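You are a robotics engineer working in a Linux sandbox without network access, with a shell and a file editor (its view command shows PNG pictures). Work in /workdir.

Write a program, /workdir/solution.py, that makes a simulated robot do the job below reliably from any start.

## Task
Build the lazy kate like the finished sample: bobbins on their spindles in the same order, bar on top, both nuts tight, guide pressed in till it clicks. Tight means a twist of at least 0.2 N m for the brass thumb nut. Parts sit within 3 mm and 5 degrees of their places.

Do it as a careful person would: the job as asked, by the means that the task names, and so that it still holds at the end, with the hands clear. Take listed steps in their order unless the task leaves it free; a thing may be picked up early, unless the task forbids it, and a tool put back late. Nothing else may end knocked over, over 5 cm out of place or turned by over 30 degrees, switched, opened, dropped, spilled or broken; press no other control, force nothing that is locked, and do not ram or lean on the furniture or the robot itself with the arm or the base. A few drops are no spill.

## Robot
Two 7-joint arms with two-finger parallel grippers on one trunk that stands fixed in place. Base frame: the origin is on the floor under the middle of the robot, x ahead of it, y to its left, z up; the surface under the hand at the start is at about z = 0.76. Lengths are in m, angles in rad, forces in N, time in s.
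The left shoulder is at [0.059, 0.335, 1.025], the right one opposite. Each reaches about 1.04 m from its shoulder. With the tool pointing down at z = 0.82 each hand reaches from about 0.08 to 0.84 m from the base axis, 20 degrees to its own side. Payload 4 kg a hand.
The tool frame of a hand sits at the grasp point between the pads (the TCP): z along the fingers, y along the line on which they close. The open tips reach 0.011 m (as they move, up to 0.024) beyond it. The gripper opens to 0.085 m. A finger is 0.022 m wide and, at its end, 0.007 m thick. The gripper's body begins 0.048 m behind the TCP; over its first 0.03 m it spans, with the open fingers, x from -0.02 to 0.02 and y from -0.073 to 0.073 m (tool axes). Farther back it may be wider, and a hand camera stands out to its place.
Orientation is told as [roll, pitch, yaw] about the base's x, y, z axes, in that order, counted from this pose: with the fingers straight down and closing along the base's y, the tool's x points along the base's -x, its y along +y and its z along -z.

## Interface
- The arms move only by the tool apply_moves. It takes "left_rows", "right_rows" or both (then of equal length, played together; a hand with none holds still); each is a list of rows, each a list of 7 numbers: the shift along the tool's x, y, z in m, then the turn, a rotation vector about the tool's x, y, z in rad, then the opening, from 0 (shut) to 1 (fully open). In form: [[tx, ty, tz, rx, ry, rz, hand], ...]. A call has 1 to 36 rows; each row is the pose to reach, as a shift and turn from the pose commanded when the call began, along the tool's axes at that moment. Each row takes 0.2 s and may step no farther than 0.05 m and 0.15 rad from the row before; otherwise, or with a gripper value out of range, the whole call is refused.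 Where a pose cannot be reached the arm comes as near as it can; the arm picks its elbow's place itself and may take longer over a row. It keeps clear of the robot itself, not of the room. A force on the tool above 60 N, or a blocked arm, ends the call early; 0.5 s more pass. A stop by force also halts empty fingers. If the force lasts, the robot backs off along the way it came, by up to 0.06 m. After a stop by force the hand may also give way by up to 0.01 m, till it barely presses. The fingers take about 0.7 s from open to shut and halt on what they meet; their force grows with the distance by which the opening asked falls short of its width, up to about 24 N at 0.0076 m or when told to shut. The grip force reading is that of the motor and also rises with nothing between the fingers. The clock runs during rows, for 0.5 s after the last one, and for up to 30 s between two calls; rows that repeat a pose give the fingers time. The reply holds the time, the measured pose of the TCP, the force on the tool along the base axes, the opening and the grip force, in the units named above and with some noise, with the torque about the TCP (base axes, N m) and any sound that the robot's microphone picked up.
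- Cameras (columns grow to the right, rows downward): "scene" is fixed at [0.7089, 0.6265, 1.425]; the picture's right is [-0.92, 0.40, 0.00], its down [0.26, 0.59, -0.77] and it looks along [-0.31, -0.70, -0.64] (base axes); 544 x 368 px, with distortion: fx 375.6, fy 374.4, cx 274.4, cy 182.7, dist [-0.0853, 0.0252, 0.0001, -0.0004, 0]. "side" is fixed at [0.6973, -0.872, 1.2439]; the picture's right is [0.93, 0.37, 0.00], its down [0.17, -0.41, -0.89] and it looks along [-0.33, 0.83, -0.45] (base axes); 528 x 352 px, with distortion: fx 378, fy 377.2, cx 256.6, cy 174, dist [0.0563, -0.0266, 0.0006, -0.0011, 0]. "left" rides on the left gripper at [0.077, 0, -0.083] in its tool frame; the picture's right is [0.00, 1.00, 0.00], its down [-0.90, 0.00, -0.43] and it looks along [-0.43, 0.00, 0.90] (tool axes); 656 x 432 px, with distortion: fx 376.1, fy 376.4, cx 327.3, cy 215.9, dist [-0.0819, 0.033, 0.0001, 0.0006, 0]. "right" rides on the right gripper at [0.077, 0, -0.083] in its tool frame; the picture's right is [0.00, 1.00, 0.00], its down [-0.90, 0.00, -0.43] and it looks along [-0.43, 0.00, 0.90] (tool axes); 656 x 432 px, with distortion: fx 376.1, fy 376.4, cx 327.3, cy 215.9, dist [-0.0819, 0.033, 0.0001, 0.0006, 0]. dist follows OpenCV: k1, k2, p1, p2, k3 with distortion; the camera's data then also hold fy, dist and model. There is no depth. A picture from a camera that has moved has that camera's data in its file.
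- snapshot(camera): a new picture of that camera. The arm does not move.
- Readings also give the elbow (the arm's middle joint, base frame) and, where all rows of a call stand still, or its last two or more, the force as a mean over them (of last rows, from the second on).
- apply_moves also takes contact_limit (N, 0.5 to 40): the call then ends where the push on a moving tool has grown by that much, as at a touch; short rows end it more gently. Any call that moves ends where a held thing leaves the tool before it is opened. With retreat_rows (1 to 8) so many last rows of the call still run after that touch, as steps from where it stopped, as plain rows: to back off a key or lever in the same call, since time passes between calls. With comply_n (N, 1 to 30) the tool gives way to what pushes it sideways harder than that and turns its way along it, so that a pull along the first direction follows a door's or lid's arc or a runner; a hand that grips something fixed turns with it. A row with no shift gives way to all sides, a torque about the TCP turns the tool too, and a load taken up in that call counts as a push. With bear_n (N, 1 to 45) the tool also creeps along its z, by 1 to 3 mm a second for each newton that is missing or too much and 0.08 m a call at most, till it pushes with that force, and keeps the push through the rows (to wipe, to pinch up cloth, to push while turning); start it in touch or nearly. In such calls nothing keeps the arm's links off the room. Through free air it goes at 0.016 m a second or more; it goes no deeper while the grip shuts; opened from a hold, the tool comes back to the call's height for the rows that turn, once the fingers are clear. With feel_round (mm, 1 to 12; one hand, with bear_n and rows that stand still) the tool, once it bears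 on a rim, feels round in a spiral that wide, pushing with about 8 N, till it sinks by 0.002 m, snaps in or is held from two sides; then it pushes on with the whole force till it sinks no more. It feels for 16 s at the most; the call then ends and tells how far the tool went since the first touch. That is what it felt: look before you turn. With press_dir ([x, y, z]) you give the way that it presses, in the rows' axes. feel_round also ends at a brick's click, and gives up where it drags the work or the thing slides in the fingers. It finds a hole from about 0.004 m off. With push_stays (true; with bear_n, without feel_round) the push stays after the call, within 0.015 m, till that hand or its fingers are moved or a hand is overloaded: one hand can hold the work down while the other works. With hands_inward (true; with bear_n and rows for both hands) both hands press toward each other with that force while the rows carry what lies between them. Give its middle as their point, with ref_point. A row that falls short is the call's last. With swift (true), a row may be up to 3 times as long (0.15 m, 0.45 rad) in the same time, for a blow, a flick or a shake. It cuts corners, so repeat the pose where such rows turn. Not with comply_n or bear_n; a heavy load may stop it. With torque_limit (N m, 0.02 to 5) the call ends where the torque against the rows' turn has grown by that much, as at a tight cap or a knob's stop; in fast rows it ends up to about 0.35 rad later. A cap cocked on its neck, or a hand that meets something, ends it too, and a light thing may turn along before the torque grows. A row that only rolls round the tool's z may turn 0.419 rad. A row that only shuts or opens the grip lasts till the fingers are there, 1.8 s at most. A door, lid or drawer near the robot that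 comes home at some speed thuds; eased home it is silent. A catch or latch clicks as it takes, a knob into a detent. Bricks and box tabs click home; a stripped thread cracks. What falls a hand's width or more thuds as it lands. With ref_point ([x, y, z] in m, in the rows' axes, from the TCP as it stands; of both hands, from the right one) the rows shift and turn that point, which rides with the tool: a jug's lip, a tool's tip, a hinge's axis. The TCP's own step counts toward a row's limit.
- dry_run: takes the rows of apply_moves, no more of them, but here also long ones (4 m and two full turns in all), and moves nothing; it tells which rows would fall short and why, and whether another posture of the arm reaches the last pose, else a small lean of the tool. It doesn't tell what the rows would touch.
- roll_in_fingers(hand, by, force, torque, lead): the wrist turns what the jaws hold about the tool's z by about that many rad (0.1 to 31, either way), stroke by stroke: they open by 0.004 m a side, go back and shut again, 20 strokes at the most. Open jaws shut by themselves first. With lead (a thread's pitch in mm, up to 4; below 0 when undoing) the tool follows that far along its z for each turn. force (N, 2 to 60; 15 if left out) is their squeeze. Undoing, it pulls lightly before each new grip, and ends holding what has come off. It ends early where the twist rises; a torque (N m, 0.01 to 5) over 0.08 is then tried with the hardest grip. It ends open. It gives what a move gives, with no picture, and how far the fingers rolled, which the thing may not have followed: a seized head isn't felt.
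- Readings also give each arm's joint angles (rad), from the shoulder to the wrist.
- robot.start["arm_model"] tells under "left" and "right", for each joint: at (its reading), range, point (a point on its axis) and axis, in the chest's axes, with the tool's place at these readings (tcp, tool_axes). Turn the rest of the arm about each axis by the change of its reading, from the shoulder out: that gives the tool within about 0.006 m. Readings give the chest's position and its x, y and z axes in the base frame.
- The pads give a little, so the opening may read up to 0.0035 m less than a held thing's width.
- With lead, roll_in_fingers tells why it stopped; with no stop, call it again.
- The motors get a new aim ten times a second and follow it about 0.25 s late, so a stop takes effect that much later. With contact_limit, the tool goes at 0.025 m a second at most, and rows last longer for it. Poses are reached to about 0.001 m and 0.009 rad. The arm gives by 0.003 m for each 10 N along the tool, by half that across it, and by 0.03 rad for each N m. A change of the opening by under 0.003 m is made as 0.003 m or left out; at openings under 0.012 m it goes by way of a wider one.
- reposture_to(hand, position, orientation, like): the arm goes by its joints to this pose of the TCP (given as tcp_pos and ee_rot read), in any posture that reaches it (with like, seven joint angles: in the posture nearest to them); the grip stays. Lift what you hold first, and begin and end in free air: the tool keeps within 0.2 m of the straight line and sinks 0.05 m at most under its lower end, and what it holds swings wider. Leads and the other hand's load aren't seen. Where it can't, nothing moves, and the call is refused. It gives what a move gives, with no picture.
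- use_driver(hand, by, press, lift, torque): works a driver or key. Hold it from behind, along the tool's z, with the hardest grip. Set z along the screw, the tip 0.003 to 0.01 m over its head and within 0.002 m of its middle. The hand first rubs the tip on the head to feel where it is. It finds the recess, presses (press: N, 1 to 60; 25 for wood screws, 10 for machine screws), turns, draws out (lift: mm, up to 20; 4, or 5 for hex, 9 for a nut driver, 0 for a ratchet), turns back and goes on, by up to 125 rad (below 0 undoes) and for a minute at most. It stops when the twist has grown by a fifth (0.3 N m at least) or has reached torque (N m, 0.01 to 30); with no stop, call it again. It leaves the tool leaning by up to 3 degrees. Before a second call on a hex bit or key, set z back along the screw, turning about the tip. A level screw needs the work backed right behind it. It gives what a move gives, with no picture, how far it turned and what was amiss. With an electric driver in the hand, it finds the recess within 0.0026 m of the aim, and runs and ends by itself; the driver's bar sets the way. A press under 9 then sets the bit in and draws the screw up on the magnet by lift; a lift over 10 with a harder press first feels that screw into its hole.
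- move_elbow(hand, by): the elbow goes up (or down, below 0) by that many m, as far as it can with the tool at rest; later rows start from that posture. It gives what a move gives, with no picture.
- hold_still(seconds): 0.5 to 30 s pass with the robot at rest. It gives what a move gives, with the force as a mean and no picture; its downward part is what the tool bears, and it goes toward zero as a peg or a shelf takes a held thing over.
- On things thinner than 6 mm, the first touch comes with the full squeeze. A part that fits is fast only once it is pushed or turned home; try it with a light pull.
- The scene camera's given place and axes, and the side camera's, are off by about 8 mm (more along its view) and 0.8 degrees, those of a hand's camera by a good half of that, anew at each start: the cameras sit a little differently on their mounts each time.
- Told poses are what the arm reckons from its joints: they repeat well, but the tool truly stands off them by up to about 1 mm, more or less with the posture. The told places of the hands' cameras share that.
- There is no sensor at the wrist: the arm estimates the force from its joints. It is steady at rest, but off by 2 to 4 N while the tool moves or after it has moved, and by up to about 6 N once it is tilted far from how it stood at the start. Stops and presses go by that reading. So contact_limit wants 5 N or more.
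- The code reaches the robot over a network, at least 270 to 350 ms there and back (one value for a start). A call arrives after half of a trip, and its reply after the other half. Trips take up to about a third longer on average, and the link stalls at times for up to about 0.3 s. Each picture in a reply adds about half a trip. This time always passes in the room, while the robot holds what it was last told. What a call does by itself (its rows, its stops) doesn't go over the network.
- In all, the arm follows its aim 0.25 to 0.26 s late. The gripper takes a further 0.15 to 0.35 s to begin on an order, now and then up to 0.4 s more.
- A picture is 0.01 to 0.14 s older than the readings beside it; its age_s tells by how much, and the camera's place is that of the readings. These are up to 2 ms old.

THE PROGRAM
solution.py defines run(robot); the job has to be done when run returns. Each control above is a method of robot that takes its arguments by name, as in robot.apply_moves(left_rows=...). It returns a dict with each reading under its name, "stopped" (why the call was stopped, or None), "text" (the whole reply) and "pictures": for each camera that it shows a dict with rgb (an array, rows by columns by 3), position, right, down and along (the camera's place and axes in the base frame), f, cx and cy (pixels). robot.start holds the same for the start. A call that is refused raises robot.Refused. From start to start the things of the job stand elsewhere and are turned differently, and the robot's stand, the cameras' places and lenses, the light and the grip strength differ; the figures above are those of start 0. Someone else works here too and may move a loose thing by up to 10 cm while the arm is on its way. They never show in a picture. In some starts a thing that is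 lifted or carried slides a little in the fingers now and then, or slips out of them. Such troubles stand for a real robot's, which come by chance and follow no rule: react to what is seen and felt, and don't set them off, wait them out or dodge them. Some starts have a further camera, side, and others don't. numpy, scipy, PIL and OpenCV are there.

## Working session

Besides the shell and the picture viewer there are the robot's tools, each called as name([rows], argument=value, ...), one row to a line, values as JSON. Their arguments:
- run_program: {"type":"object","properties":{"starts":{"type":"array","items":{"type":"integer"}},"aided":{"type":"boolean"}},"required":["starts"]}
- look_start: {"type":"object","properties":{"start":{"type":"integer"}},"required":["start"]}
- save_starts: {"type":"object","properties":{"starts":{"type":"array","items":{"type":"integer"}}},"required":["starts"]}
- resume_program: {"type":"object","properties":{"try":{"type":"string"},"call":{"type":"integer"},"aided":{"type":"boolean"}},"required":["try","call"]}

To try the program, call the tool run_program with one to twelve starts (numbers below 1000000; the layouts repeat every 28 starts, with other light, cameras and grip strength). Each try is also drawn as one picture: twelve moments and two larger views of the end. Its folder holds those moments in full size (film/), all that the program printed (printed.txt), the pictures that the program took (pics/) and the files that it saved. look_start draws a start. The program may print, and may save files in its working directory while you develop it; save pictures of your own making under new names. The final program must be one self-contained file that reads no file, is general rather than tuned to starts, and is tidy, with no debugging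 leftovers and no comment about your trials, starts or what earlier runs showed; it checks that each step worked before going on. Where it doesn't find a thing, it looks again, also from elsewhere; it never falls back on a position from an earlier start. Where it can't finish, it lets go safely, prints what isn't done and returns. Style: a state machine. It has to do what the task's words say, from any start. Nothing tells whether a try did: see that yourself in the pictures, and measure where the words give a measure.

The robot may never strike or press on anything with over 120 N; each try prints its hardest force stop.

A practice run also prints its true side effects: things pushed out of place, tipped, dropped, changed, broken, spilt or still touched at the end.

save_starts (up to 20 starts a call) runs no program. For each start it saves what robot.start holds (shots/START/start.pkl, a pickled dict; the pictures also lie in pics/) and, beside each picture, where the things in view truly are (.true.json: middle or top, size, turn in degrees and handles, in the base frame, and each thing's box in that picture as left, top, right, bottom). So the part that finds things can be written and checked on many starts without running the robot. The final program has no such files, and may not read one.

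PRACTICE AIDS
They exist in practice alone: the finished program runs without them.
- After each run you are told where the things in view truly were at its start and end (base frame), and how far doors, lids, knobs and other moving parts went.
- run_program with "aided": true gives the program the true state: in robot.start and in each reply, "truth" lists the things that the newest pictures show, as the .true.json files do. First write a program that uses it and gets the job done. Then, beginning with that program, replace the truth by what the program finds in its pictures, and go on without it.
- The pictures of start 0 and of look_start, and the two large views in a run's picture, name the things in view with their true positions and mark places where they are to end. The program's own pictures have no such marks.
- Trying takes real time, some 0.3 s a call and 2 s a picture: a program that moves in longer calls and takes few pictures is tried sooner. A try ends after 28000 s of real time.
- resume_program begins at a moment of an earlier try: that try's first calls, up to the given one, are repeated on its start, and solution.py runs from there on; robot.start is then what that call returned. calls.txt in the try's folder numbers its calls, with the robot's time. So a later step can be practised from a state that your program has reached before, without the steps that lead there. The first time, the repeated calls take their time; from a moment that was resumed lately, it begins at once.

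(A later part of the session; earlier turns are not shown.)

```bash
cd /workdir && cat dev/p6_bench.py dev/p7_task.py
```

```text
# ---------------------------------------------------------------- what stands where

Resting = namedtuple("Resting", "height outline_height axes freedom least_share")
FLAT, UNEVEN = on_table(height=0.0007), on_table(height=0.003, lean=0.03)
RESTINGS = {
    "sample": [Resting(BOARD, BOARD, UPRIGHT, FLAT, 0.35)],
    "stand": [Resting(STAND, STAND, UPRIGHT, FLAT, 0.35)],
    "bobbin": [Resting(0.049, 0.098, UPRIGHT, FLAT, 0.5), Resting(0.026, 0.026, LYING, UNEVEN, 0.5)],
    "bar": [Resting(0.007, 0.014, UPRIGHT, FLAT, 0.5), Resting(0.013, 0.026, LYING, UNEVEN, 0.5)],
    "spindle": [Resting(0.080, 0.153, UPRIGHT, on_table(height=0.001, lean=0.015), 0.4),
                Resting(0.005, 0.005, LYING, UNEVEN, 0.65)],
    "nut": [Resting(0.008, 0.016, UPRIGHT, FLAT, 0.55)],
    "guide": [Resting(0.028, 0.056, UPRIGHT, on_table(height=0.01, lean=0.05), 0.45),
              Resting(0.044, 0.072, UPRIGHT, on_table(height=0.005, lean=0.05), 0.45),
              Resting(0.0095, 0.0095, LYING, UNEVEN, 0.45)],
}


class Seat:
    """A place on the base and the part that belongs there."""

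    def __init__(self, name, kind, place):
        self.name, self.kind, self.place = name, kind, Pose(np.array(place, float), UPRIGHT)
        self.thread = None
        self.filled = False
        self.fast = kind not in ("nut", "guide")
        self.setbacks = 0


def overlaps(thing, others, depth):
    """Whether the thing reaches that deep into another; a spindle or the guide may stand in the stand."""
    points = np.vstack([to_world(thing.pose, solid.surface(0.01)) for solid in thing.solids])
    in_stand = thing.kind in ("spindle", "guide") and is_upright(thing.pose)
    return any(other.distance(points).min() < -depth or norm(other.pose.p - thing.pose.p) < 0.008
               for other in others if not (in_stand and other.kind == "stand"))


def search(kind, wanted, views, known, area, hints=(), floor=TABLE):
    """Up to the wanted number of things of this kind that the views bear out, the clearest first."""
    fits, found = [], []
    for resting in RESTINGS[kind] if wanted else ():
        poses = candidates(kind, Pose((floor + resting.height) * UP, resting.axes), floor + resting.outline_height,
                           views, area, wanted + 7)
        for pose in [*hints, *poses]:
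            if not overlaps(Thing(kind, pose), known, 0.009):
                result = fit(Thing(kind, pose), views, known, resting.freedom)
                if result.share > resting.least_share and result.witnesses >= 2:
                    merit = (result.share - resting.least_share + 0.1) * min(result.witnesses, 4)
                    fits.append((merit, Thing(kind, result.pose)))
        hints, found = (), []
        for _, thing in sorted(fits, key=lambda pair: -pair[0]):
            if len(found) < wanted and not overlaps(thing, known + found, 0.004):
                found.append(thing)
        if len(found) == wanted and kind != "guide":
            break
    return found


class Bench:
    """What is known of the things on the table."""

    def __init__(self):
        self.base = None
        self.fixtures, self.loose = [], []
        sides = ("right", "middle", "left")
        self.seats = [*[Seat(f"{side} spindle", "spindle", (0, y, 0.054)) for side, y in zip(sides, SLOTS)],
                      *[Seat(f"{side} bobbin", "bobbin", (0, y, 0.049)) for side, y in zip(sides, SLOTS)],
                      Seat("top bar", "bar", (0, 0, POST + 0.007)),
                      *[Seat(f"{side} nut", "nut", (0, y, POST + 0.022)) for side, y in zip(sides[::2], STUDS)],
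                      Seat("thread guide", "guide", (-GUIDE_AHEAD, 0, 0.012))]

    def pose_of(self, seat):
        return compose(self.base.pose, seat.place)

    def things(self, without=None):
        built = [Thing(seat.kind, self.pose_of(seat)) for seat in self.seats if seat.filled and seat is not without]
        return [thing for thing in [self.base, *self.fixtures, *self.loose, *built] if thing and thing is not without]

    def open_seats(self, kind):
        return [seat for seat in self.seats if seat.kind == kind and not seat.filled]

    def fit_base(self, views, extras, freedom, reaches=(8, 4, 2, 2)):
        return fit(self.base, views, self.things(self.base) + extras, freedom, reaches)

    def find_base(self, views):
        poses = candidates("base", Pose((TABLE + BOARD) * UP, UPRIGHT), TABLE + BOARD, views, WORK_AREA, 5)
        shares = [max(result.share * min(1.0, result.points / 120) for result in fit_singly(Thing("base", pose), views))
                  for pose in poses]
        if max(shares, default=0.0) < 0.5:
            raise StepFailed("the base was not found")
        self.base = Thing("base", poses[np.argmax(shares)])

    def follow_base(self, views):
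        """Brings the base's place up to date; it may have been nudged or moved."""
        if self.fit_base(views, [], FLAT).share < 0.5:
            self.find_base(views)
        self.base.pose = self.fit_base(views, [], FLAT).pose

    def take_stock(self, views):
        """Finds the sample, the spindle stand and every part that is not on the base yet."""
        self.fixtures, self.loose = [], []
        area = (self.base.pose.p[0] + np.array([-0.27, 0.2]), WORK_AREA[1])
        for kind in ("sample", "stand"):
            self.fixtures += search(kind, 1, views, self.things(), area)
        for kind in ("bobbin", "bar", "spindle", "nut", "guide"):
            holes = [compose(stand.pose, Pose(np.array([0, y, 0.048]), UPRIGHT))
                     for stand in self.fixtures if (stand.kind, kind) == ("stand", "spindle") for y in STAND_SLOTS]
            found = search(kind, len(self.open_seats(kind)), views, self.things(), area, holes)
            board = [(middle - 0.15, middle + 0.15) for middle in self.base.pose.p[:2]]
            on_board = search(kind, len(self.open_seats(kind)) - len(found), views, self.things() + found, board,
                              floor=TABLE + BOARD)
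            self.loose += found + [part for part in on_board
                                   if self.base.distance(at_height(part.pose.p, TABLE + BOARD)[None])[0] < 0.003]
        for part in self.loose:
            if part.kind == "bobbin":
                part.thread = thread_colour(part.pose, views, self.things(part))
        for seat, sample in itertools.product(self.open_seats("bobbin"), self.fixtures):
            if sample.kind == "sample" and seat.thread is None:
                rest = Thing("sample", sample.pose, sample.solids[:-len(SLOTS)])
                beside = [Thing("bobbin", compose(sample.pose, other.place))
                          for other in self.seats if other.kind == "bobbin" and other is not seat]
                seat.thread = thread_colour(compose(sample.pose, seat.place), views,
                                            self.things(sample) + [rest] + beside)

    def parts_for(self, seat):
        """The loose parts that would do for the seat; a bobbin has to match the sample's."""
        parts = [part for part in self.loose if part.kind == seat.kind]
        if seat.kind != "bobbin":
            return parts
        seats = [other for other in self.seats if other.kind == "bobbin"]
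        if any(other.thread is None for other in seats):
            return []
        return [part for part in parts if part.thread is not None
                and min(seats, key=lambda other: norm(other.thread - part.thread)) is seat]


# ---------------------------------------------------------------- parts in the hand

def between_pads(kind, in_hand):
    """The pose in the hand once the pads have centred and squared the part."""
    axis = in_hand.R[:, 1 if kind == "bar" else 2]
    return Pose(in_hand.p * [1, 0, 1], turn(np.cross(axis, unit(axis * [1, 0, 1]))) @ in_hand.R)


def pad_point(tool, kind):
    return to_world(tool, [0.0, 0.0, finger_reach(GRIP_WIDTH[kind]) - 0.015])


def in_fingers(tool, part):
    """Spread of the ways in which a held part may be off: it can slide and swing between the pads."""
    shifts, turns = tool.R * [0.003, 0.0005, 0.003], tool.R * [0.01, 0.06, 0.01]
    lever = part.pose.p - pad_point(tool, part.kind)
    return np.block([[shifts, np.cross(turns.T, lever).T], [np.zeros((3, 3)), turns]])


def doubt(part, freedom, eyes, others):
    """How far off the part's lower end may be after a fit from these eyes."""
    pixel, known = 1 / 376, np.eye(freedom.shape[1])
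    for eye in eyes:
        outline = outline_of(part, eye, others, pixel)
        points = to_world(part.pose, outline.points)
        effect = np.hstack([outline.outward, np.cross(points - part.pose.p, outline.outward)]) @ freedom
        effect /= 3 * pixel * norm(points - eye)[:, None]
        known += effect.T @ effect
    end = freedom[:3] + np.cross(freedom[3:].T, (lowest_point(part) - part.pose.p[2]) * UP).T
    return np.sqrt(np.trace(end @ np.linalg.solve(known, end.T)))


def plan_watch(observer, tool, part, target, things):
    """The pose from which the free hand best sees the part in the other hand."""
    freedom, points = in_fingers(tool, part), gripper_points(FULL_OPENING)

    def further_cost(pose):
        if clearance(points, [pose], things + [part]) < 0.035:
            return np.inf
        eyes = [to_world(hand, CAMERA_PLACE) for hand in (tool, pose)]
        return 2000 * doubt(part, freedom, eyes, things)

    poses = [view_pose(target, azimuth, tilt, distance) for azimuth in ALL_ROUND
             for tilt in (0.7, 0.95, 1.2) for distance in (0.28, 0.34)]
    return cheapest([(observer.strain(pose), pose) for pose in poses], further_cost)[1]


def fit_held(part, tool, views, others):
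    """Fits the held part, if need be from starts at which it has slid or swung in the fingers."""
    best = fit(part, views, others, in_fingers(tool, part), (8, 4, 2, 2))
    if best.share < 0.6:
        pivot = pad_point(tool, part.kind)
        for drop, swing in itertools.product((0.0, 0.006, 0.013, -0.006), (0.0, 0.12, -0.12, 0.28, -0.28)):
            start = part.at(shifted(turned_about(part.pose, pivot, swing * tool.R[:, 1]), -drop * UP))
            result = fit(start, views, others, in_fingers(tool, start), (8, 4, 2, 2))
            if result.share > best.share + 0.04:
                best = result
    return best


# ---------------------------------------------------------------- the job

THREAD_PITCH, NUT_TRAVEL = 0.001, 0.006
TIGHTENING_TORQUE, PRESSING_FORCE = 0.35, 30
LEAST_DEPTH = {"spindle": 0.006, "bobbin": 0.012, "bar": 0.011, "nut": 0.004, "guide": 0.006}
MOST_SETBACKS = 6


class Builder:
    """The state machine: each state is a method that returns the next one."""

    def __init__(self, robot):
        self.robot = robot
        self.arms = [Arm(robot, "left"), Arm(robot, "right")]
        self.bench = Bench()
        self.sweeps, self.fresh_views = 0, []
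        self.seat = self.bench.seats[0]
        self.part = self.plan = None

    def run(self):
        state = self.get_ready
        while state:
            try:
                state = state()
            except (StepFailed, self.robot.Refused) as trouble:
                print(f"{self.seat.name}: {trouble}")
                self.seat.setbacks += 1
                state = None if self.seat.setbacks > MOST_SETBACKS + 2 else self.recover
        undone = [seat.name for seat in self.bench.seats if not (seat.filled and seat.fast)]
        print("Not done: " + ", ".join(undone) if undone else "The lazy kate is built.")

    # -------- helpers

    def other(self, arm):
        return self.arms[1 - self.arms.index(arm)]

    def obstacles(self, arm, without=None):
        other = self.other(arm)
        return self.bench.things(without) + [other.gripper] + ([other.load] if other.held else [])

    def go(self, arm, goal):
        if norm(goal.p - arm.aim.p) + norm(turn_of(goal.R @ arm.aim.R.T)) > 0.005:
            arm.travel(plan_route(arm, goal, self.obstacles(arm)))

    def park(self, arm):
        if norm(arm.ready.p - arm.aim.p) > 0.02:
            self.go(arm, arm.ready)

    def look_from(self, arm, poses):
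        self.park(self.other(arm))
        arm.opening = FULL_OPENING
        views = []
        for pose in poses:
            self.go(arm, arm.within_reach(pose, 0.02))
            views.append(arm.look())
        return views

    def sweep(self, middle, distances, zigzag):
        """Views from above, at these distances to each side of the middle, each time from other places."""
        shift = 0.04 * heading(2.4 * self.sweeps)[:2] * (self.sweeps > 1)
        self.sweeps += 1
        views = []
        for arm in self.arms[::-1]:
            stops = [np.array([*(middle + shift + [zigzag * (-1) ** (i + self.sweeps), arm.side * distance]), TABLE])
                     for i, distance in enumerate(distances)]
            views += self.look_from(arm, [view_pose(stop, 0.0, 0.52, 0.41, 0.0) for stop in stops])
        return views

    def look_round_base(self, arm):
        middle = self.bench.base.pose.p - [0.016, 0.0, 0.0]
        ahead = bearing(middle - arm.shoulder)
        angles = ((0.9, 0.6, 0.17), (0.0, 0.35, 0.3), (-0.9, 0.6, 0.17), (0.0, 0.8, 0.0))
        return self.look_from(arm, [view_pose(middle, ahead + aside, tilt, 0.32, lead) for aside, tilt, lead in angles])

    def look_with_both(self):
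        """Views of the working hand and the watching hand, both tied to where the former sees the base."""
        arm, observer, bench = self.arm, self.other(self.arm), self.bench
        own, side = arm.look(), observer.look()
        hands = [arm.gripper] + ([arm.load] if arm.held else [])
        seen_aside = bench.fit_base([side], hands, on_table(0.004, 0.02, 0.0015, 0.003), (12, 6, 3, 2))
        seen = bench.fit_base([own], hands[1:], on_table(0.003, 0.015, 0.0007), (10, 5, 3, 2))
        if max(seen.share, seen_aside.share) < 0.45:
            raise StepFailed("the base is not where it was")
        if seen.share > 0.45:
            bench.base.pose = seen.pose
        if seen_aside.share > 0.45:
            side.told = compose(compose(bench.base.pose, inverse(seen_aside.pose)), side.told)
        return [own, side]

    # -------- states

    def get_ready(self):
        for arm in self.arms:
            arm.move(Pose(at_height(arm.aim.p, max(1.12, arm.aim.p[2])), arm.aim.R))
            arm.reposture()
        return self.find_base

    def find_base(self):
        self.bench.find_base(self.sweep(np.array([0.66, 0.0]), (0.2, 0.07) if self.sweeps else (0.1,), 0.0))
        return self.calibrate

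    def calibrate(self):
        for arm in self.arms:
            views = self.look_round_base(arm)
            result = calibrate(arm.mount_error, self.bench.base, views)
            if result.share < 0.55:
                arm.mount_error[:], self.bench.base = 0.0, None
                raise StepFailed(f"the {arm.name} camera could not be tied to the base")
            self.bench.base.pose = result.pose
            self.fresh_views += views
        return self.survey

    def survey(self):
        views, self.fresh_views = self.fresh_views, []
        views += self.sweep(self.bench.base.pose.p[:2] + [-0.09, 0.04], (0.41, 0.29, 0.17, 0.05), 0.05)
        self.bench.follow_base(views)
        self.bench.take_stock(views)
        return self.choose

    def choose(self):
        bench = self.bench
        unfinished = [seat for seat in bench.seats if not (seat.filled and seat.fast)]
        if not unfinished:
            return self.finish
        self.seat = unfinished[0]
        if self.seat.filled:
            return self.fasten
        parts = bench.parts_for(self.seat)
        if not parts:
            raise StepFailed("the part was not found")
        plans = [(plan, part) for part in parts
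                 for plan in plan_transfers(self.arms, part, bench.pose_of(self.seat), bench.things())]
        if not plans:
            raise StepFailed("the part cannot be reached")
        self.plan, self.part = min(plans, key=lambda pair: pair[0].cost)
        self.arm = self.plan.arm
        return self.pick

    def pick(self):
        arm, plan, part = self.arm, self.plan, self.part
        self.park(self.other(arm))
        arm.opening = plan.opening
        self.go(arm, shifted(plan.grasp, APPROACH * UP))
        is_round = part.kind != "bar" and is_upright(part.pose)
        freedom = on_table(0.003, 0.001 if is_round else 0.03, 0.0005, 0.003)
        result = fit(part, [arm.look()], self.bench.things(part), freedom, (10, 5, 3, 2))
        if result.share < 0.5:
            raise StepFailed("the part is not where it was")
        change = compose(result.pose, inverse(part.pose))
        grasp, part.pose = compose(change, plan.grasp), result.pose
        self.plan = plan._replace(grasp=grasp, part_pose=compose(change, plan.part_pose))
        arm.settle(shifted(grasp, APPROACH * UP), grasp.p)
        if arm.move(grasp, 0.01, contact_limit=8) and norm(arm.pose.p - grasp.p) > 0.003:
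            raise StepFailed("the fingers met something on the way down")
        arm.grip(0.0)
        if not -0.005 < arm.width - GRIP_WIDTH[part.kind] < 0.004:
            raise StepFailed("the fingers did not close on the part")
        arm.held = Thing(part.kind, between_pads(part.kind, compose(inverse(arm.pose), self.plan.part_pose)))
        self.bench.loose.remove(part)
        arm.play([shifted(arm.aim, z * UP) for z in (0.003, 0.01, 0.02, 0.03, 0.045)])
        return self.carry

    def seated_pose(self):
        """Where the working hand has to be for the held part to sit on its seat."""
        arm, bench = self.arm, self.bench
        seated = plan_seating(arm, arm.held.kind, arm.held.pose, bench.pose_of(self.seat), bench.things(), arm.aim)[1]
        if seated is None:
            raise StepFailed("the part cannot be seated as it is held")
        return seated

    def in_view(self):
        """The tool pose above the seat at which the held part stands out against the table."""
        height = ENTRY[self.seat.kind] + (0.045 if self.seat.kind == "spindle" else 0.016)
        return self.arm.within_reach(shifted(self.seated_pose(), height * UP))

    def carry(self):
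        arm, observer = self.arm, self.other(self.arm)
        self.go(arm, self.in_view())
        target = (arm.load.pose.p + self.bench.pose_of(self.seat).p) / 2
        watch = plan_watch(observer, arm.pose, arm.load, target, self.bench.things() + [arm.gripper])
        if watch:
            observer.opening = FULL_OPENING
            self.go(observer, watch)
        return self.line_up

    def line_up(self):
        arm, kind = self.arm, self.seat.kind
        for _ in range(3):
            result = fit_held(arm.load, arm.pose, self.look_with_both(), self.bench.things() + [arm.gripper])
            if result.share > 0.4:
                arm.held.pose = compose(inverse(arm.pose), result.pose)
            goal = self.in_view()
            if norm(goal.p - arm.pose.p) < 0.006 and norm(turn_of(goal.R @ arm.pose.R.T)) < 0.06:
                break
            arm.travel(between(arm.aim, goal, 0.01, 0.05))
        seated = self.seated_pose()
        hover = shifted(seated, (ENTRY[kind] + HOVER) * UP)
        hovering = arm.held.at(compose(hover, arm.held.pose))
        arm.settle(hover, at_height(hovering.pose.p, lowest_point(hovering)))
        self.plan = self.plan._replace(seated=seated)
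        return self.insert

    def insert(self):
        arm, kind, seated = self.arm, self.seat.kind, self.plan.seated
        rise = release_rise(kind, seated, self.bench.things())[0] + (NUT_TRAVEL - 0.002 if kind == "nut" else 0.0)
        arm.move(shifted(seated, rise * UP), 0.004, contact_limit=7)
        depth = ENTRY[kind] - (arm.pose.p[2] - seated.p[2])
        if depth < LEAST_DEPTH[kind]:
            arm.travel(between(arm.aim, self.in_view(), 0.006, 0.05))
            self.seat.setbacks += 0.5
            if self.seat.setbacks > MOST_SETBACKS:
                raise StepFailed("the part does not go on")
            return self.line_up
        return self.press if kind == "guide" else self.release

    def press(self):
        arm = self.arm
        arm.heard = ""
        arm.play([arm.aim] * 15, bear_n=PRESSING_FORCE, press_dir=(-UP @ arm.aim.R).tolist())
        self.seat.fast = "snap" in arm.heard or "click" in arm.heard
        return self.release

    def release(self):
        arm = self.arm
        arm.held = None
        arm.grip(release_opening(self.seat.kind))
        arm.travel(between(arm.aim, arm.within_reach(shifted(arm.aim, 0.06 * UP)), 0.012, 0.1))
        return self.check

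    def check(self):
        bench, seat = self.bench, self.seat
        views = self.look_with_both()
        place = shifted(bench.pose_of(seat), NUT_TRAVEL * (seat.kind == "nut") * UP)
        result = fit(Thing(seat.kind, place), views, bench.things() + [self.arm.gripper],
                     on_table(0.002, 0.01, 0.003, 0.02), (8, 4, 2, 2))
        if result.share < 0.35 or norm(result.pose.p - place.p) > 0.004:
            raise StepFailed("the part does not sit in its place")
        seat.filled = True
        return self.choose

    def fasten(self):
        if self.seat.kind != "nut":
            raise StepFailed("the guide has not clicked")
        bench, seat = self.bench, self.seat
        nut = Thing("nut", bench.pose_of(seat))
        self.arm, stroke = max([(arm, plan_stroke(arm, nut, bench.things(seat))) for arm in self.arms],
                               key=lambda pair: len(pair[1]))
        arm, height, stops = self.arm, NUT_TRAVEL, 0
        if len(stroke) < 3:
            raise StepFailed("there is no room to turn the nut")
        self.park(self.other(arm))
        arm.opening = release_opening("nut")
        self.go(arm, shifted(stroke[0], 0.04 * UP))
        arm.settle(shifted(stroke[0], (height + 0.02) * UP), nut.pose.p)
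        arm.move(shifted(stroke[0], height * UP), 0.01)
        turned = 0.0
        while stops < 2:
            if turned > 2.5 * 2 * np.pi * NUT_TRAVEL / THREAD_PITCH:
                raise StepFailed("the nut does not get tight")
            arm.grip(0.0)
            if not -0.005 < arm.width - GRIP_WIDTH["nut"] < 0.004:
                raise StepFailed("the fingers did not close on the nut")
            heights = np.maximum(height - np.arange(len(stroke)) * STROKE_STEP * THREAD_PITCH / (2 * np.pi), 0.0)
            before = arm.pose
            stopped = arm.play([shifted(pose, z * UP) for pose, z in zip(stroke, heights)][1:],
                               torque_limit=TIGHTENING_TORQUE)
            angle = norm(turn_of(arm.pose.R @ before.R.T))
            done = min(len(stroke) - 1, int(round(angle / STROKE_STEP)))
            turned, height = turned + angle, heights[done]
            stops = stops + 1 if stopped else 0
            arm.grip(release_opening("nut"))
            if stops < 2:
                arm.travel([shifted(pose, height * UP) for pose in stroke[done::-1]])
        arm.travel(between(arm.aim, arm.within_reach(shifted(arm.aim, 0.06 * UP)), 0.012, 0.1))
        seat.fast = True
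        return self.choose

    def recover(self):
        for arm in self.arms:
            arm.aim = arm.pose
            if arm.held and arm.width > GRIP_WIDTH[arm.held.kind] / 2:
                self.go(arm, shifted(self.plan.grasp, APPROACH * UP))
                arm.move(compose(self.plan.part_pose, inverse(arm.held.pose)), 0.005, contact_limit=7)
            arm.held = None
            if arm.opening == 0:
                arm.grip(min(FULL_OPENING, arm.width + 0.012))
            if arm.aim.p[2] < 1.0:
                arm.travel(between(arm.aim, arm.within_reach(shifted(arm.aim, 0.08 * UP)), 0.012, 0.1))
            if arm.cramped:
                arm.reposture()
        if self.seat.setbacks > MOST_SETBACKS:
            return self.finish
        return self.survey if self.bench.base else self.find_base

    def finish(self):
        for arm in self.arms:
            self.park(arm)
        return None


def run(robot):
    Builder(robot).run()
```

```bash
cd /workdir && cat dev/z_log.py dev/lib.py dev/show.py dev/showseat.py; ls runs; cat runs/016_start30/log.txt | cut -c1-200 | sed -n 1,140p
```

```text
# ================================================================ development logging (not in the final file)
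import pickle, time, traceback
np.set_printoptions(precision=4, suppress=True, linewidth=220)
DEV = dict(n=0, truth={}, b=None, t=0.0, calls=0)
LOGF = open('log.txt', 'w')


def log(*a):
    print('[%d %.0fs]' % (DEV['calls'], DEV['t']), *a, file=LOGF); LOGF.flush()


def mm(v):
    return '(' + ','.join('%.1f' % x for x in np.asarray(v) * 1000) + ')'


NAMES = dict(base='lazy kate base', sample='finished sample', stand='spindle stand', spindle='wooden spindle', bobbin='bobbin', bar='top bar', nut='thumb nut', guide='thread guide')


def true_of(kind, p, T=None):
    c = [t for t in (T if T is not None else DEV.get('last') or []) if NAMES[kind] in t['name']]
    return min(c, key=lambda t: norm(np.array(t['centre']) - p)) if c else None


def vs(thing, T=None):
    t = true_of(thing.kind, thing.pose.p, T)
    if not t: return 'no truth'
    p = thing.pose.p
    if thing.kind in ('base', 'sample'): p = at_height(to_world(thing.pose, [-0.0215, 0, 0]), t['centre'][2])
    if thing.kind == 'stand': p = p - 0.016 * UP
    return 'err%s tilt %s/%.1f' % (mm(p - t['centre']), t.get('tilt'), np.degrees(np.arccos(min(1, abs(thing.pose.R[2, 2])))))


class Spy:
    def __init__(self, robot): self._r = robot
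    def __getattr__(self, name):
        f = getattr(self._r, name)
        if name in ('start', 'Refused'): return f
        def call(**kw):
            out = f(**kw); DEV['calls'] += 1; DEV['t'] = out.get('t', DEV['t'])
            if name == 'snapshot':
                DEV['last'] = out.get('truth'); DEV['pic'] = out['pictures'][kw['camera']]
                DEV.setdefault('all', []).extend(out.get('truth') or [])
            elif name != 'dry_run':
                h = 'left' if 'left_rows' in kw or kw.get('hand') == 'left' else 'right'
                opts = {k: v for k, v in kw.items() if 'rows' not in k and k not in ('position', 'orientation', 'like', 'press_dir')}
                if out['stopped'] or out.get('heard') or 'out of reach' in out['text'] or 'torque_limit' in kw or 'bear_n' in kw or DEV.get('verbose'):
                    log('   call', h, opts, 'p', out[h + '_tcp_pos'], 'F', out[h + '_contact_force'], 'M', out[h + '_moment'], 'w', out[h + '_gripper_width'], str(out['stopped'])[:50], out.get('heard') or '', 'SHORT' if 'out of reach' in out['text'] else '')
            return out
        return call


_look = Arm.look
def look(self):
    v = _look(self); b = DEV['b']
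    things = [(t.kind, tuple(t.pose)) for t in b.bench.things()]
    pickle.dump(dict(pic=dict(DEV['pic']), cam=self.name, truth=DEV['last'], read={k: x for k, x in self.reading.items() if k != 'pictures'}, err=self.mount_error.copy(), things=things,
                     arms={a.name: (tuple(a.pose), a.width, a.held and (a.held.kind, tuple(a.held.pose))) for a in b.arms}), open('snap%03d_%s_%s.pkl' % (DEV['n'], self.name, DEV['state']), 'wb'))
    v.n = DEV['n']; DEV['n'] += 1
    return v
Arm.look = look

_fit = fit
def fit(thing, views, others, freedom, reaches=(5, 3, 2)):
    r = _fit(thing, views, others, freedom, reaches)
    if DEV['state'] not in ('survey', 'find_base', 'calibrate') and not DEV.get('quiet'):
        log('   fit', thing.kind, [v.n for v in views], 'share %.2f n%d' % (r.share, r.points), 'moved', mm(r.pose.p - thing.pose.p), vs(thing.at(r.pose), DEV.get('all', [])[::-1][:25]))
    return r

_fit_held = fit_held
def fit_held(part, tool, views, others):
    DEV['quiet'] = True; r = _fit_held(part, tool, views, others); DEV['quiet'] = False
    log('   held', part.kind, [v.n for v in views], 'share %.2f n%d' % (r.share, r.points), 'moved', mm((r.pose.p - part.pose.p)), 'rot', (turn_of(r.pose.R @ part.pose.R.T) @ tool.R).round(3).tolist(), vs(part.at(r.pose)))
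    return r

_calibrate = calibrate
def calibrate(e, base, views):
    r = _calibrate(e, base, views); log('   calib', len(views), 'share %.2f' % r.share, e, vs(base.at(r.pose), DEV.get('all', [])[::-1])); return r


def wrap_state(name):
    f = getattr(Builder, name)
    def g(self):
        DEV['state'] = name; DEV['b'] = self; t0 = time.process_time()
        if name == 'survey' and not self.fresh_views: DEV['all'] = []
        log(name.upper(), self.seat.name)
        try:
            nxt = f(self)
        except (StepFailed, self.robot.Refused) as e:
            log('!! FAILED', name, repr(e)[:200]); raise
        if name == 'survey':
            log('    stock', ' | '.join('%s %s' % (t.kind[:3], vs(t, DEV['all'][::-1])[3:].split(' ')[0] + ('' if is_upright(t.pose) else ' LYING')) for t in [self.bench.base] + self.bench.fixtures + self.bench.loose), [len(self.bench.parts_for(s)) for s in self.bench.seats[3:6]])
        if name == 'choose' and nxt == self.pick:
            p = self.plan; log('   plan', self.seat.name, p.arm.name, 'cost %.1f' % p.cost, 'from', self.part.pose.p, 'tilt %.2f az %.2f -> %.2f' % (np.arcsin(p.grasp.R[2, 0]), bearing(p.grasp.R[:, 0]), bearing(p.seated.R[:, 0])))
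        if name == 'pick': log('   width', self.arm.width, self.arm.reading[self.arm.name + '_grasp_force'])
        if name == 'insert': log('   left %.1f' % (1000 * (self.arm.pose.p[2] - self.plan.seated.p[2])), 'F', self.arm.force)
        if time.process_time() - t0 > 12: log('   cpu %.0f' % (time.process_time() - t0))
        return nxt
    setattr(Builder, name, g)
for _n in STATES: wrap_state(_n)


def run(robot):
    DEV['state'] = ''
    try:
        b = Builder(Spy(robot)); DEV['b'] = b
        if 'prepare' in globals(): prepare(b)
        b.run()
        log('END', [s.name for s in b.bench.seats if not (s.filled and s.fast)])
    except Exception:
        log(traceback.format_exc())
    print('.' * 2100)
import sys,glob,pickle,time,os; sys.path.insert(0,'/workdir')
from PIL import Image
for _f in sorted(glob.glob('/workdir/dev/p[1-7]_*.py')): exec(compile(open(_f).read(),_f,'exec'))
np.set_printoptions(precision=4,suppress=True,linewidth=200)
def save(im,p='/workdir/tmp/m.png'): Image.fromarray(np.clip(im,0,255).astype(np.uint8)).save(p)
def tool_pose(r,h): return Pose(np.array(r[h+'_tcp_pos']),Rotation.from_euler('xyz',r[h+'_ee_rot']).as_matrix()@np.diag([-1.,1,-1]))
def mm(v): return '('+','.join('%.1f'%x for x in np.asarray(v)*1000)+')'
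def rundir(run): return glob.glob(f'/workdir/runs/*{run}')[-1]
def load_view(f,err=None):
    s=pickle.load(open(f,'rb')); h=s['cam']; r=s['read']
    v=View(s['pic'],s['err'] if err is None else err[h],Thing('gripper',tool_pose(r,h),gripper_shape(r[h+'_gripper_width']))); v.name=os.path.basename(f)[4:-4]; v.hand=h; v.truth=s['truth']; v.read=r
    v.things=[Thing(k,Pose(*p)) for k,p in s.get('things',[])]; v.arms=s.get('arms'); return v
def snap(run,n,err=None): return load_view(glob.glob(rundir(run)+'/snap%03d*.pkl'%n)[0],err)
def load_run(run,upto=16):
    err={'left':np.zeros(6),'right':np.zeros(6)}; T=[]
    V=[load_view(f,err) for f in sorted(glob.glob(rundir(run)+'/snap*.pkl'))[:upto]]
    for v in V:
        for t in v.truth or []:
            if not any(o['name']==t['name'] and o['centre']==t['centre'] for o in T): T.append(t)
    return V,T,err
def hands_of(v):
    out={}
    for n,(p,w,held) in v.arms.items():
        out[n]=(Thing('gripper',Pose(*p),gripper_shape(w)), held and Thing(held[0],compose(Pose(*p),Pose(*held[1]))))
    return out
def overlay(v,things,others=(),k=2,crop=None,reach=2):
    im=cv2.resize(v.rgb,None,fx=k,fy=k,interpolation=cv2.INTER_CUBIC).clip(0,255).astype(np.uint8)
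    for t in things:
        for m in match(t,[v],[x for x in [*things,*others] if x is not t],reach):
            uv=v.project(to_world(t.pose,m.outline.points)); ok=m.found&(norm(uv-m.edge)<1)
            for p,g in zip(uv,ok): cv2.circle(im,tuple(np.round(((p+.5)*k-.5)*16).astype(int)),18,(0,255,0) if g else (255,0,0),-1,cv2.LINE_AA,4)
    if crop is not None:
        c=v.project(crop[0])*k; w,h=crop[1]; im=cv2.getRectSubPix(im,(w,h),tuple(map(float,c)))
    return cv2.putText(im,v.name,(5,18),0,0.5,(0,255,0),1)
def grid(ims,cols):
    ims=list(ims)
    while len(ims)%cols: ims.append(ims[0]*0)
    return np.vstack([np.hstack(ims[i:i+cols]) for i in range(0,len(ims),cols)])
RUNS=['013_start%d'%i for i in (113,114,116,117,119,120,122,124,126,128,130,139)]
def tru(T,name): return [np.array(t['centre']) for t in T if name in t['name']]
exec(open('/workdir/dev/lib.py').read())
# show.py run:n,n,... cols scale [plain]
ims=[]
for item in sys.argv[1].split(','):
    if ':' in item: run,item=item.split(':')
    v=snap(run,int(item)); H=hands_of(v); held=[h[1] for h in H.values() if h[1]]
    ims.append(overlay(v,[] if len(sys.argv)>4 else held+[t for t in v.things if t.kind=='base'],v.things+[h[0] for n,h in H.items() if n!=v.hand],float(sys.argv[3])))
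save(grid(ims,int(sys.argv[2])))
exec(open('/workdir/dev/lib.py').read())
# showseat.py run:n,n seat_index cols scale
ims=[]
for item in sys.argv[1].split(','):
    if ':' in item: run,item=item.split(':')
    v=snap(run,int(item)); H=hands_of(v); b=Bench(); b.base=v.things[0]; s=b.seats[int(sys.argv[2])]; t=Thing(s.kind,b.pose_of(s))
    ims.append(overlay(v,[t],[x for x in v.things if norm(x.pose.p-t.pose.p)>1e-4]+[h[0] for n,h in H.items() if n!=v.hand],float(sys.argv[4])))
save(grid(ims,int(sys.argv[3])))
003_start0
004_start0
005_start0
006_start0
007_start28
008_start28
009_start28
010_start28
013_start113
013_start114
013_start116
013_start117
013_start119
013_start120
013_start122
013_start124
013_start126
013_start128
013_start130
013_start139
014_start28
014_start30
015_start28
015_start30
016_start28
016_start30
[0 0s] GET_READY right spindle
[4 20s] FIND_BASE right spindle
[9 33s] CALIBRATE right spindle
[17 48s]    calib 4 share 0.91 [-0.0004  0.0028  0.0055 -0.014  -0.001  -0.0004] err(0.8,0.4,0.0) tilt 0/0.1
[26 69s]    calib 4 share 0.90 [ 0.0005  0.0003 -0.0083 -0.0086 -0.0002 -0.0011] err(-0.0,-0.6,0.0) tilt 0/0.1
[26 69s] SURVEY right spindle
[43 99s]     stock bas (0.6,-0.2,0.0) | sam (1.0,-0.6,0.0) | sta (1.1,0.8,0.9) | bob (1.6,0.6,1.6) | bob (1.5,0.9,2.0) | bob (0.8,0.8,0.8) | bar (1.1,-0.7,-0.1) | spi (0.9,0.8,-0.4) | spi (1.6,1.4,0.1
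[43 99s] CHOOSE right spindle
[43 99s]    plan right spindle left cost 0.6 from [0.699  0.3672 0.8394] tilt 0.50 az -0.52 -> -0.55
[43 99s] PICK right spindle
[45 116s]    fit spindle [18] share 0.98 n62 moved (-0.7,0.2,0.0) err(0.3,1.4,-0.5) tilt 0/0.2
[52 129s]    width 0.01 33.3
[52 129s] CARRY right spindle
[54 139s] LINE_UP right spindle
[56 139s]    fit base [20] share 0.91 n238 moved (-0.6,-0.8,0.2) err(0.0,-0.9,0.0) tilt 0/0.1
[56 139s]    fit base [19] share 0.89 n104 moved (0.3,0.6,1.0) err(0.9,0.4,0.0) tilt 0/0.2
[56 139s]    held spindle [19, 20] share 0.94 n34 moved (-0.0,-0.7,-2.9) rot [-0.007, -0.0, -0.004] err(0.7,-0.1,-2.9) tilt 0/0.6
[60 146s] INSERT right spindle
[61 148s]    left -0.4 F [-0.3 -0.5 -0.1]
[61 148s] RELEASE right spindle
[63 152s] CHECK right spindle
[65 152s]    fit base [22] share 0.88 n239 moved (-1.0,-1.5,-0.7) err(-0.1,-1.0,0.0) tilt 0/0.1
[65 152s]    fit base [21] share 0.70 n115 moved (-0.0,0.1,0.3) err(0.9,0.5,0.0) tilt 0/0.2
[65 152s]    fit spindle [21, 22] share 0.90 n52 moved (-0.3,-0.7,0.3) err(1.1,0.1,1.6) tilt 0/0.2
[65 152s] CHOOSE right spindle
[65 152s]    plan middle spindle left cost 0.2 from [0.6966 0.2674 0.8401] tilt 0.50 az 0.52 -> -0.39
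[65 152s] PICK middle spindle
[68 162s]    fit spindle [23] share 0.98 n62 moved (0.0,-0.1,0.2) err(0.6,1.2,0.3) tilt 0/0.2
[72 170s]    width 0.01 32.9
[72 170s] CARRY middle spindle
[74 179s] LINE_UP middle spindle
[76 179s]    fit base [25] share 0.88 n221 moved (-1.3,-1.3,-0.9) err(-0.4,-0.7,0.0) tilt 0/0.1
[76 179s]    fit base [24] share 0.88 n113 moved (0.1,0.3,0.3) err(1.0,0.8,0.0) tilt 0/0.2
[76 179s]    held spindle [24, 25] share 0.88 n34 moved (-0.7,0.4,2.7) rot [-0.002, -0.004, -0.001] err(0.9,0.3,3.7) tilt 0/0.4
[78 184s] INSERT middle spindle
[79 186s]    left 1.3 F [ 0.1 -0.5  2.2]
[79 186s] RELEASE middle spindle
[81 190s] CHECK middle spindle
[83 190s]    fit base [27] share 0.87 n222 moved (-1.5,-1.6,-1.2) err(-0.5,-0.7,0.0) tilt 0/0.1
[83 190s]    fit base [26] share 0.83 n116 moved (-0.0,0.0,0.0) err(1.0,0.8,0.0) tilt 0/0.2
[83 190s]    fit spindle [26, 27] share 0.86 n44 moved (-1.1,-1.2,1.0) err(0.4,-0.1,2.4) tilt 0/0.7
[83 190s] CHOOSE middle spindle
[83 190s]    plan left spindle left cost 0.8 from [0.6979 0.3168 0.8396] tilt 0.50 az 0.00 -> 0.26
[83 190s] PICK left spindle
[86 200s]    fit spindle [28] share 1.00 n62 moved (-0.4,0.4,0.2) err(0.5,1.2,-0.2) tilt 0/0.1
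[90 208s]    width 0.01 32.9
[90 208s] CARRY left spindle
[92 219s]    call right {} p [0.6081, 0.0946, 1.0988] F [-5.4, 0.3, -2.7] M [-0.19, -0.87, -0.03] w 0.0852 None  SHORT
[92 219s] !! FAILED carry StepFailed('the right hand fell short')
[92 219s] RECOVER left spindle
[97 239s] SURVEY left spindle
[115 272s]     stock bas (0.6,-0.2,0.0) | sam (1.0,-0.4,0.0) | sta (1.2,0.2,1.2) | bob (1.6,-0.0,1.5) | bob (1.6,0.9,0.6) | bob (0.9,0.6,0.7) | bar (1.0,-0.6,0.1) | spi (1.7,1.2,-0.1) | nut (1.2,-0.5,
[115 272s] CHOOSE left spindle
[115 272s]    plan left spindle left cost 0.5 from [0.6977 0.3172 0.8399] tilt 0.50 az 0.00 -> 0.35
[115 272s] PICK left spindle
[117 284s]    fit spindle [37] share 1.00 n62 moved (-0.3,0.1,0.1) err(1.3,1.3,0.0) tilt 0/0.0
[121 293s]    width 0.01 33.2
[121 293s] CARRY left spindle
[123 304s] LINE_UP left spindle
[125 304s]    fit base [39] share 0.82 n222 moved (-0.7,-0.4,-0.1) err(-0.2,-0.5,0.0) tilt 0/0.1
[125 304s]    fit base [38] share 0.85 n100 moved (0.3,0.9,1.0) err(0.8,0.6,0.0) tilt 0/0.2
[125 304s]    held spindle [38, 39] share 1.00 n40 moved (-3.1,-1.0,4.6) rot [0.0, -0.002, 0.0] err(-2.5,-0.8,5.4) tilt 1/0.6
[128 306s]    fit base [41] share 0.83 n223 moved (-1.0,-1.3,-1.0) err(-0.2,-0.5,0.0) tilt 0/0.1
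[128 306s]    fit base [40] share 0.80 n93 moved (0.2,-0.1,0.0) err(1.0,0.5,0.0) tilt 0/0.2
[128 306s]    held spindle [40, 41] share 1.00 n41 moved (-1.1,-1.2,2.5) rot [-0.005, -0.021, -0.004] err(-3.6,-1.8,7.8) tilt 1/1.2
[132 312s] INSERT left spindle
[133 314s]    call left {'contact_limit': 7} p [0.7872, 0.1084, 0.9127] F [-0.2, -0.5, 2.0] M [0.01, 0.12, 0.05] w 0.01 stopped in row 4 (left hand): the force on the too  
[134 316s]    left 65.2 F [ 0.6 -0.9  1.2]
[134 316s] LINE_UP left spindle
[136 316s]    fit base [43] share 0.87 n223 moved (-1.1,-1.2,-1.1) err(-0.1,-0.5,0.0) tilt 0/0.1
[136 316s]    fit base [42] share 0.80 n95 moved (-0.1,-0.1,0.2) err(0.9,0.4,0.0) tilt 0/0.1
[136 316s]    held spindle [42, 43] share 0.85 n48 moved (-1.5,-0.7,3.5) rot [0.0, -0.018, -0.0] err(-5.2,-2.6,10.6) tilt 1/1.1
[137 320s] INSERT left spindle
[138 321s]    call left {'contact_limit': 7} p [0.7873, 0.1092, 0.9127] F [0.8, 0.1, 2.5] M [-0.16, 0.29, 0.07] w 0.01 stopped in row 4 (left hand): the force on the too  
[139 323s]    left 64.5 F [ 0.3 -0.3  1. ]
[139 323s] LINE_UP left spindle
[141 323s]    fit base [45] share 0.86 n223 moved (-1.0,-1.0,-1.4) err(-0.1,-0.5,0.0) tilt 0/0.1
[141 323s]    fit base [44] share 0.79 n94 moved (-0.0,0.0,0.1) err(0.9,0.5,0.0) tilt 0/0.1
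[141 323s]    held spindle [44, 45] share 0.94 n35 moved (-1.2,-0.9,2.6) rot [-0.002, -0.027, -0.002] err(-6.0,-3.8,13.3) tilt 1/1.5
[141 323s] !! FAILED line_up StepFailed('the part cannot be seated as it is held')
[141 323s] RECOVER left spindle
[143 332s]    call left {'contact_limit': 7} p [0.6971, 0.3178, 0.9152] F [0.6, -0.8, 0.6] M [-0.12, 0.09, -0.13] w 0.01 stopped in row 11 (left hand): the force on the to  
[146 339s] SURVEY left spindle
[164 374s]     stock bas (0.6,-0.3,0.0) | sam (0.9,-0.4,0.0) | sta (1.0,-0.0,0.7) | bob (0.9,0.6,0.4) | bob (1.5,-0.1,0.2) | bob (1.6,0.8,1.2) | bar (0.8,-0.7,-0.8) | spi (1.7,0.6,-0.1) | nut (1.1,-0.
[164 374s] CHOOSE left spindle
[164 374s]    plan left spindle left cost 0.6 from [0.7007 0.3166 0.8399] tilt 0.50 az 0.00 -> 0.29
[164 374s] PICK left spindle
[166 386s]    fit spindle [54] share 1.00 n64 moved (-0.3,0.0,0.1) err(1.4,0.6,0.0) tilt 3/2.9
[173 398s]    width 0.0096 32.7
[173 398s] CARRY left spindle
[175 411s] LINE_UP left spindle
[177 411s]    fit base [56] share 0.84 n222 moved (-0.5,-0.1,0.2) err(0.1,-0.4,0.0) tilt 0/0.1
[177 411s]    fit base [55] share 0.84 n94 moved (0.5,0.7,0.7) err(1.1,0.3,0.0) tilt 0/0.2
[177 411s]    held spindle [55, 56] share 0.98 n41 moved (-2.7,-1.0,3.8) rot [-0.003, -0.001, -0.002] err(-1.4,-0.5,4.4) tilt 0/0.4
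[180 417s] INSERT left spindle
[181 419s]    call left {'contact_limit': 7} p [0.7868, 0.1094, 0.9121] F [0.1, -0.4, 2.3] M [0.0, 0.43, -0.06] w 0.0096 stopped in row 5 (left hand): the force on the too  
[182 421s]    left 65.6 F [ 0.8 -1.5  0.9]
[182 421s] LINE_UP left spindle
[184 421s]    fit base [58] share 0.86 n223 moved (-1.0,-0.8,-0.5) err(0.0,-0.4,0.0) tilt 0/0.2
[184 421s]    fit base [57] share 0.85 n99 moved (-0.4,0.2,0.1) err(0.7,0.5,0.0) tilt 0/0.2
[184 421s]    held spindle [57, 58] share 0.90 n41 moved (-1.9,-1.0,2.8) rot [-0.002, -0.025, -0.002] err(-3.1,-0.9,7.1) tilt 1/1.7
[188 428s] INSERT left spindle
[189 430s]    call left {'contact_limit': 7} p [0.7877, 0.1088, 0.9129] F [0.9, -1.2, 1.8] M [0.01, 0.14, 0.22] w 0.0096 stopped in row 3 (left hand): the force on the too  
[190 432s]    left 65.4 F [ 0.1 -1.3  1.4]
[190 432s] LINE_UP left spindle
[192 432s]    fit base [60] share 0.87 n223 moved (-0.6,-0.9,-0.6) err(0.1,-0.3,0.0) tilt 0/0.2
[192 432s]    fit base [59] share 0.80 n96 moved (0.2,-0.0,0.1) err(0.9,0.5,0.0) tilt 0/0.2
[192 432s]    held spindle [59, 60] share 0.97 n40 moved (-0.9,-0.9,2.7) rot [-0.004, -0.027, -0.004] err(-4.3,-2.0,9.9) tilt 1/1.5
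[193 436s] INSERT left spindle
[194 437s]    call left {'contact_limit': 7} p [0.7872, 0.1091, 0.913] F [0.2, -1.9, 2.1] M [0.16, 0.21, 0.29] w 0.0096 stopped in row 3 (left hand): the force on the too  
[195 439s]    left 64.6 F [-0.5 -2.3  1.9]
[195 439s] LINE_UP left spindle
[197 439s]    fit base [62] share 0.86 n223 moved (-0.8,-1.0,-0.6) err(0.1,-0.4,0.0) tilt 0/0.2
[197 439s]    fit base [61] share 0.83 n94 moved (-0.1,0.2,0.0) err(0.8,0.7,0.0) tilt 0/0.2
[197 439s]    held spindle [61, 62] share 0.92 n36 moved (-2.6,-1.0,3.9) rot [0.0, -0.032, -0.0] err(-5.9,-2.9,14.3) tilt 1/1.7
[197 439s] !! FAILED line_up StepFailed('the part cannot be seated as it is held')
[197 439s] RECOVER left spindle
[199 448s]    call left {'contact_limit': 7} p [0.7027, 0.3171, 0.9157] F [1.1, -0.5, 2.4] M [0.06, 0.25, 0.08] w 0.0096 stopped in row 11 (left hand): the force on the to  
[202 454s] SURVEY left spindle
[220 489s]     stock bas (0.9,-0.4,0.0) | sta (1.3,0.1,1.1) | bob (1.5,0.0,0.7) | bob (1.5,0.7,1.0) | bob (0.8,0.7,0.6) | bar (1.3,-0.5,0.2) | spi (-15.4,12.4,29.6) | nut (1.4,-0.7,0.7) | nut (1.0,-0.
[220 489s] CHOOSE left spindle
[220 489s]    plan left spindle left cost 1.0 from [0.7696 0.0524 0.8726] tilt 0.50 az -0.79 -> 0.38
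[220 489s] PICK left spindle
[222 503s]    fit spindle [71] share 0.00 n0 moved (0.0,0.0,0.0) err(-15.4,12.4,29.6) tilt 0/0.6
[222 503s] !! FAILED pick StepFailed('the part is not where it was')
[222 503s] RECOVER left spindle
[223 506s] FINISH left spindle
[224 510s] END ['left spindle', 'right bobbin', 'middle bobbin', 'left bobbin', 'top bar', 'right nut', 'left nut', 'thread guide']
```

View /workdir/start0/pics/000_scene.png

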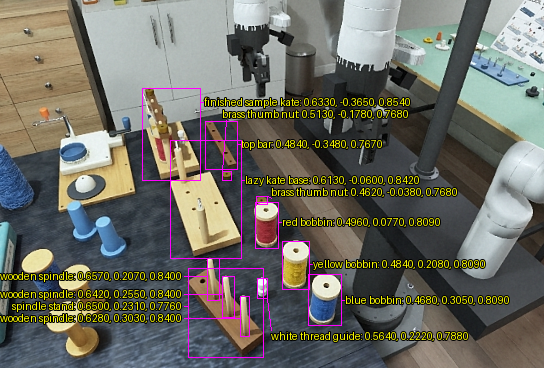

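```bash
cd /workdir && python dev/show.py 016_start30:38,39,42,43 2 1.4
```

```text
(no output)
```

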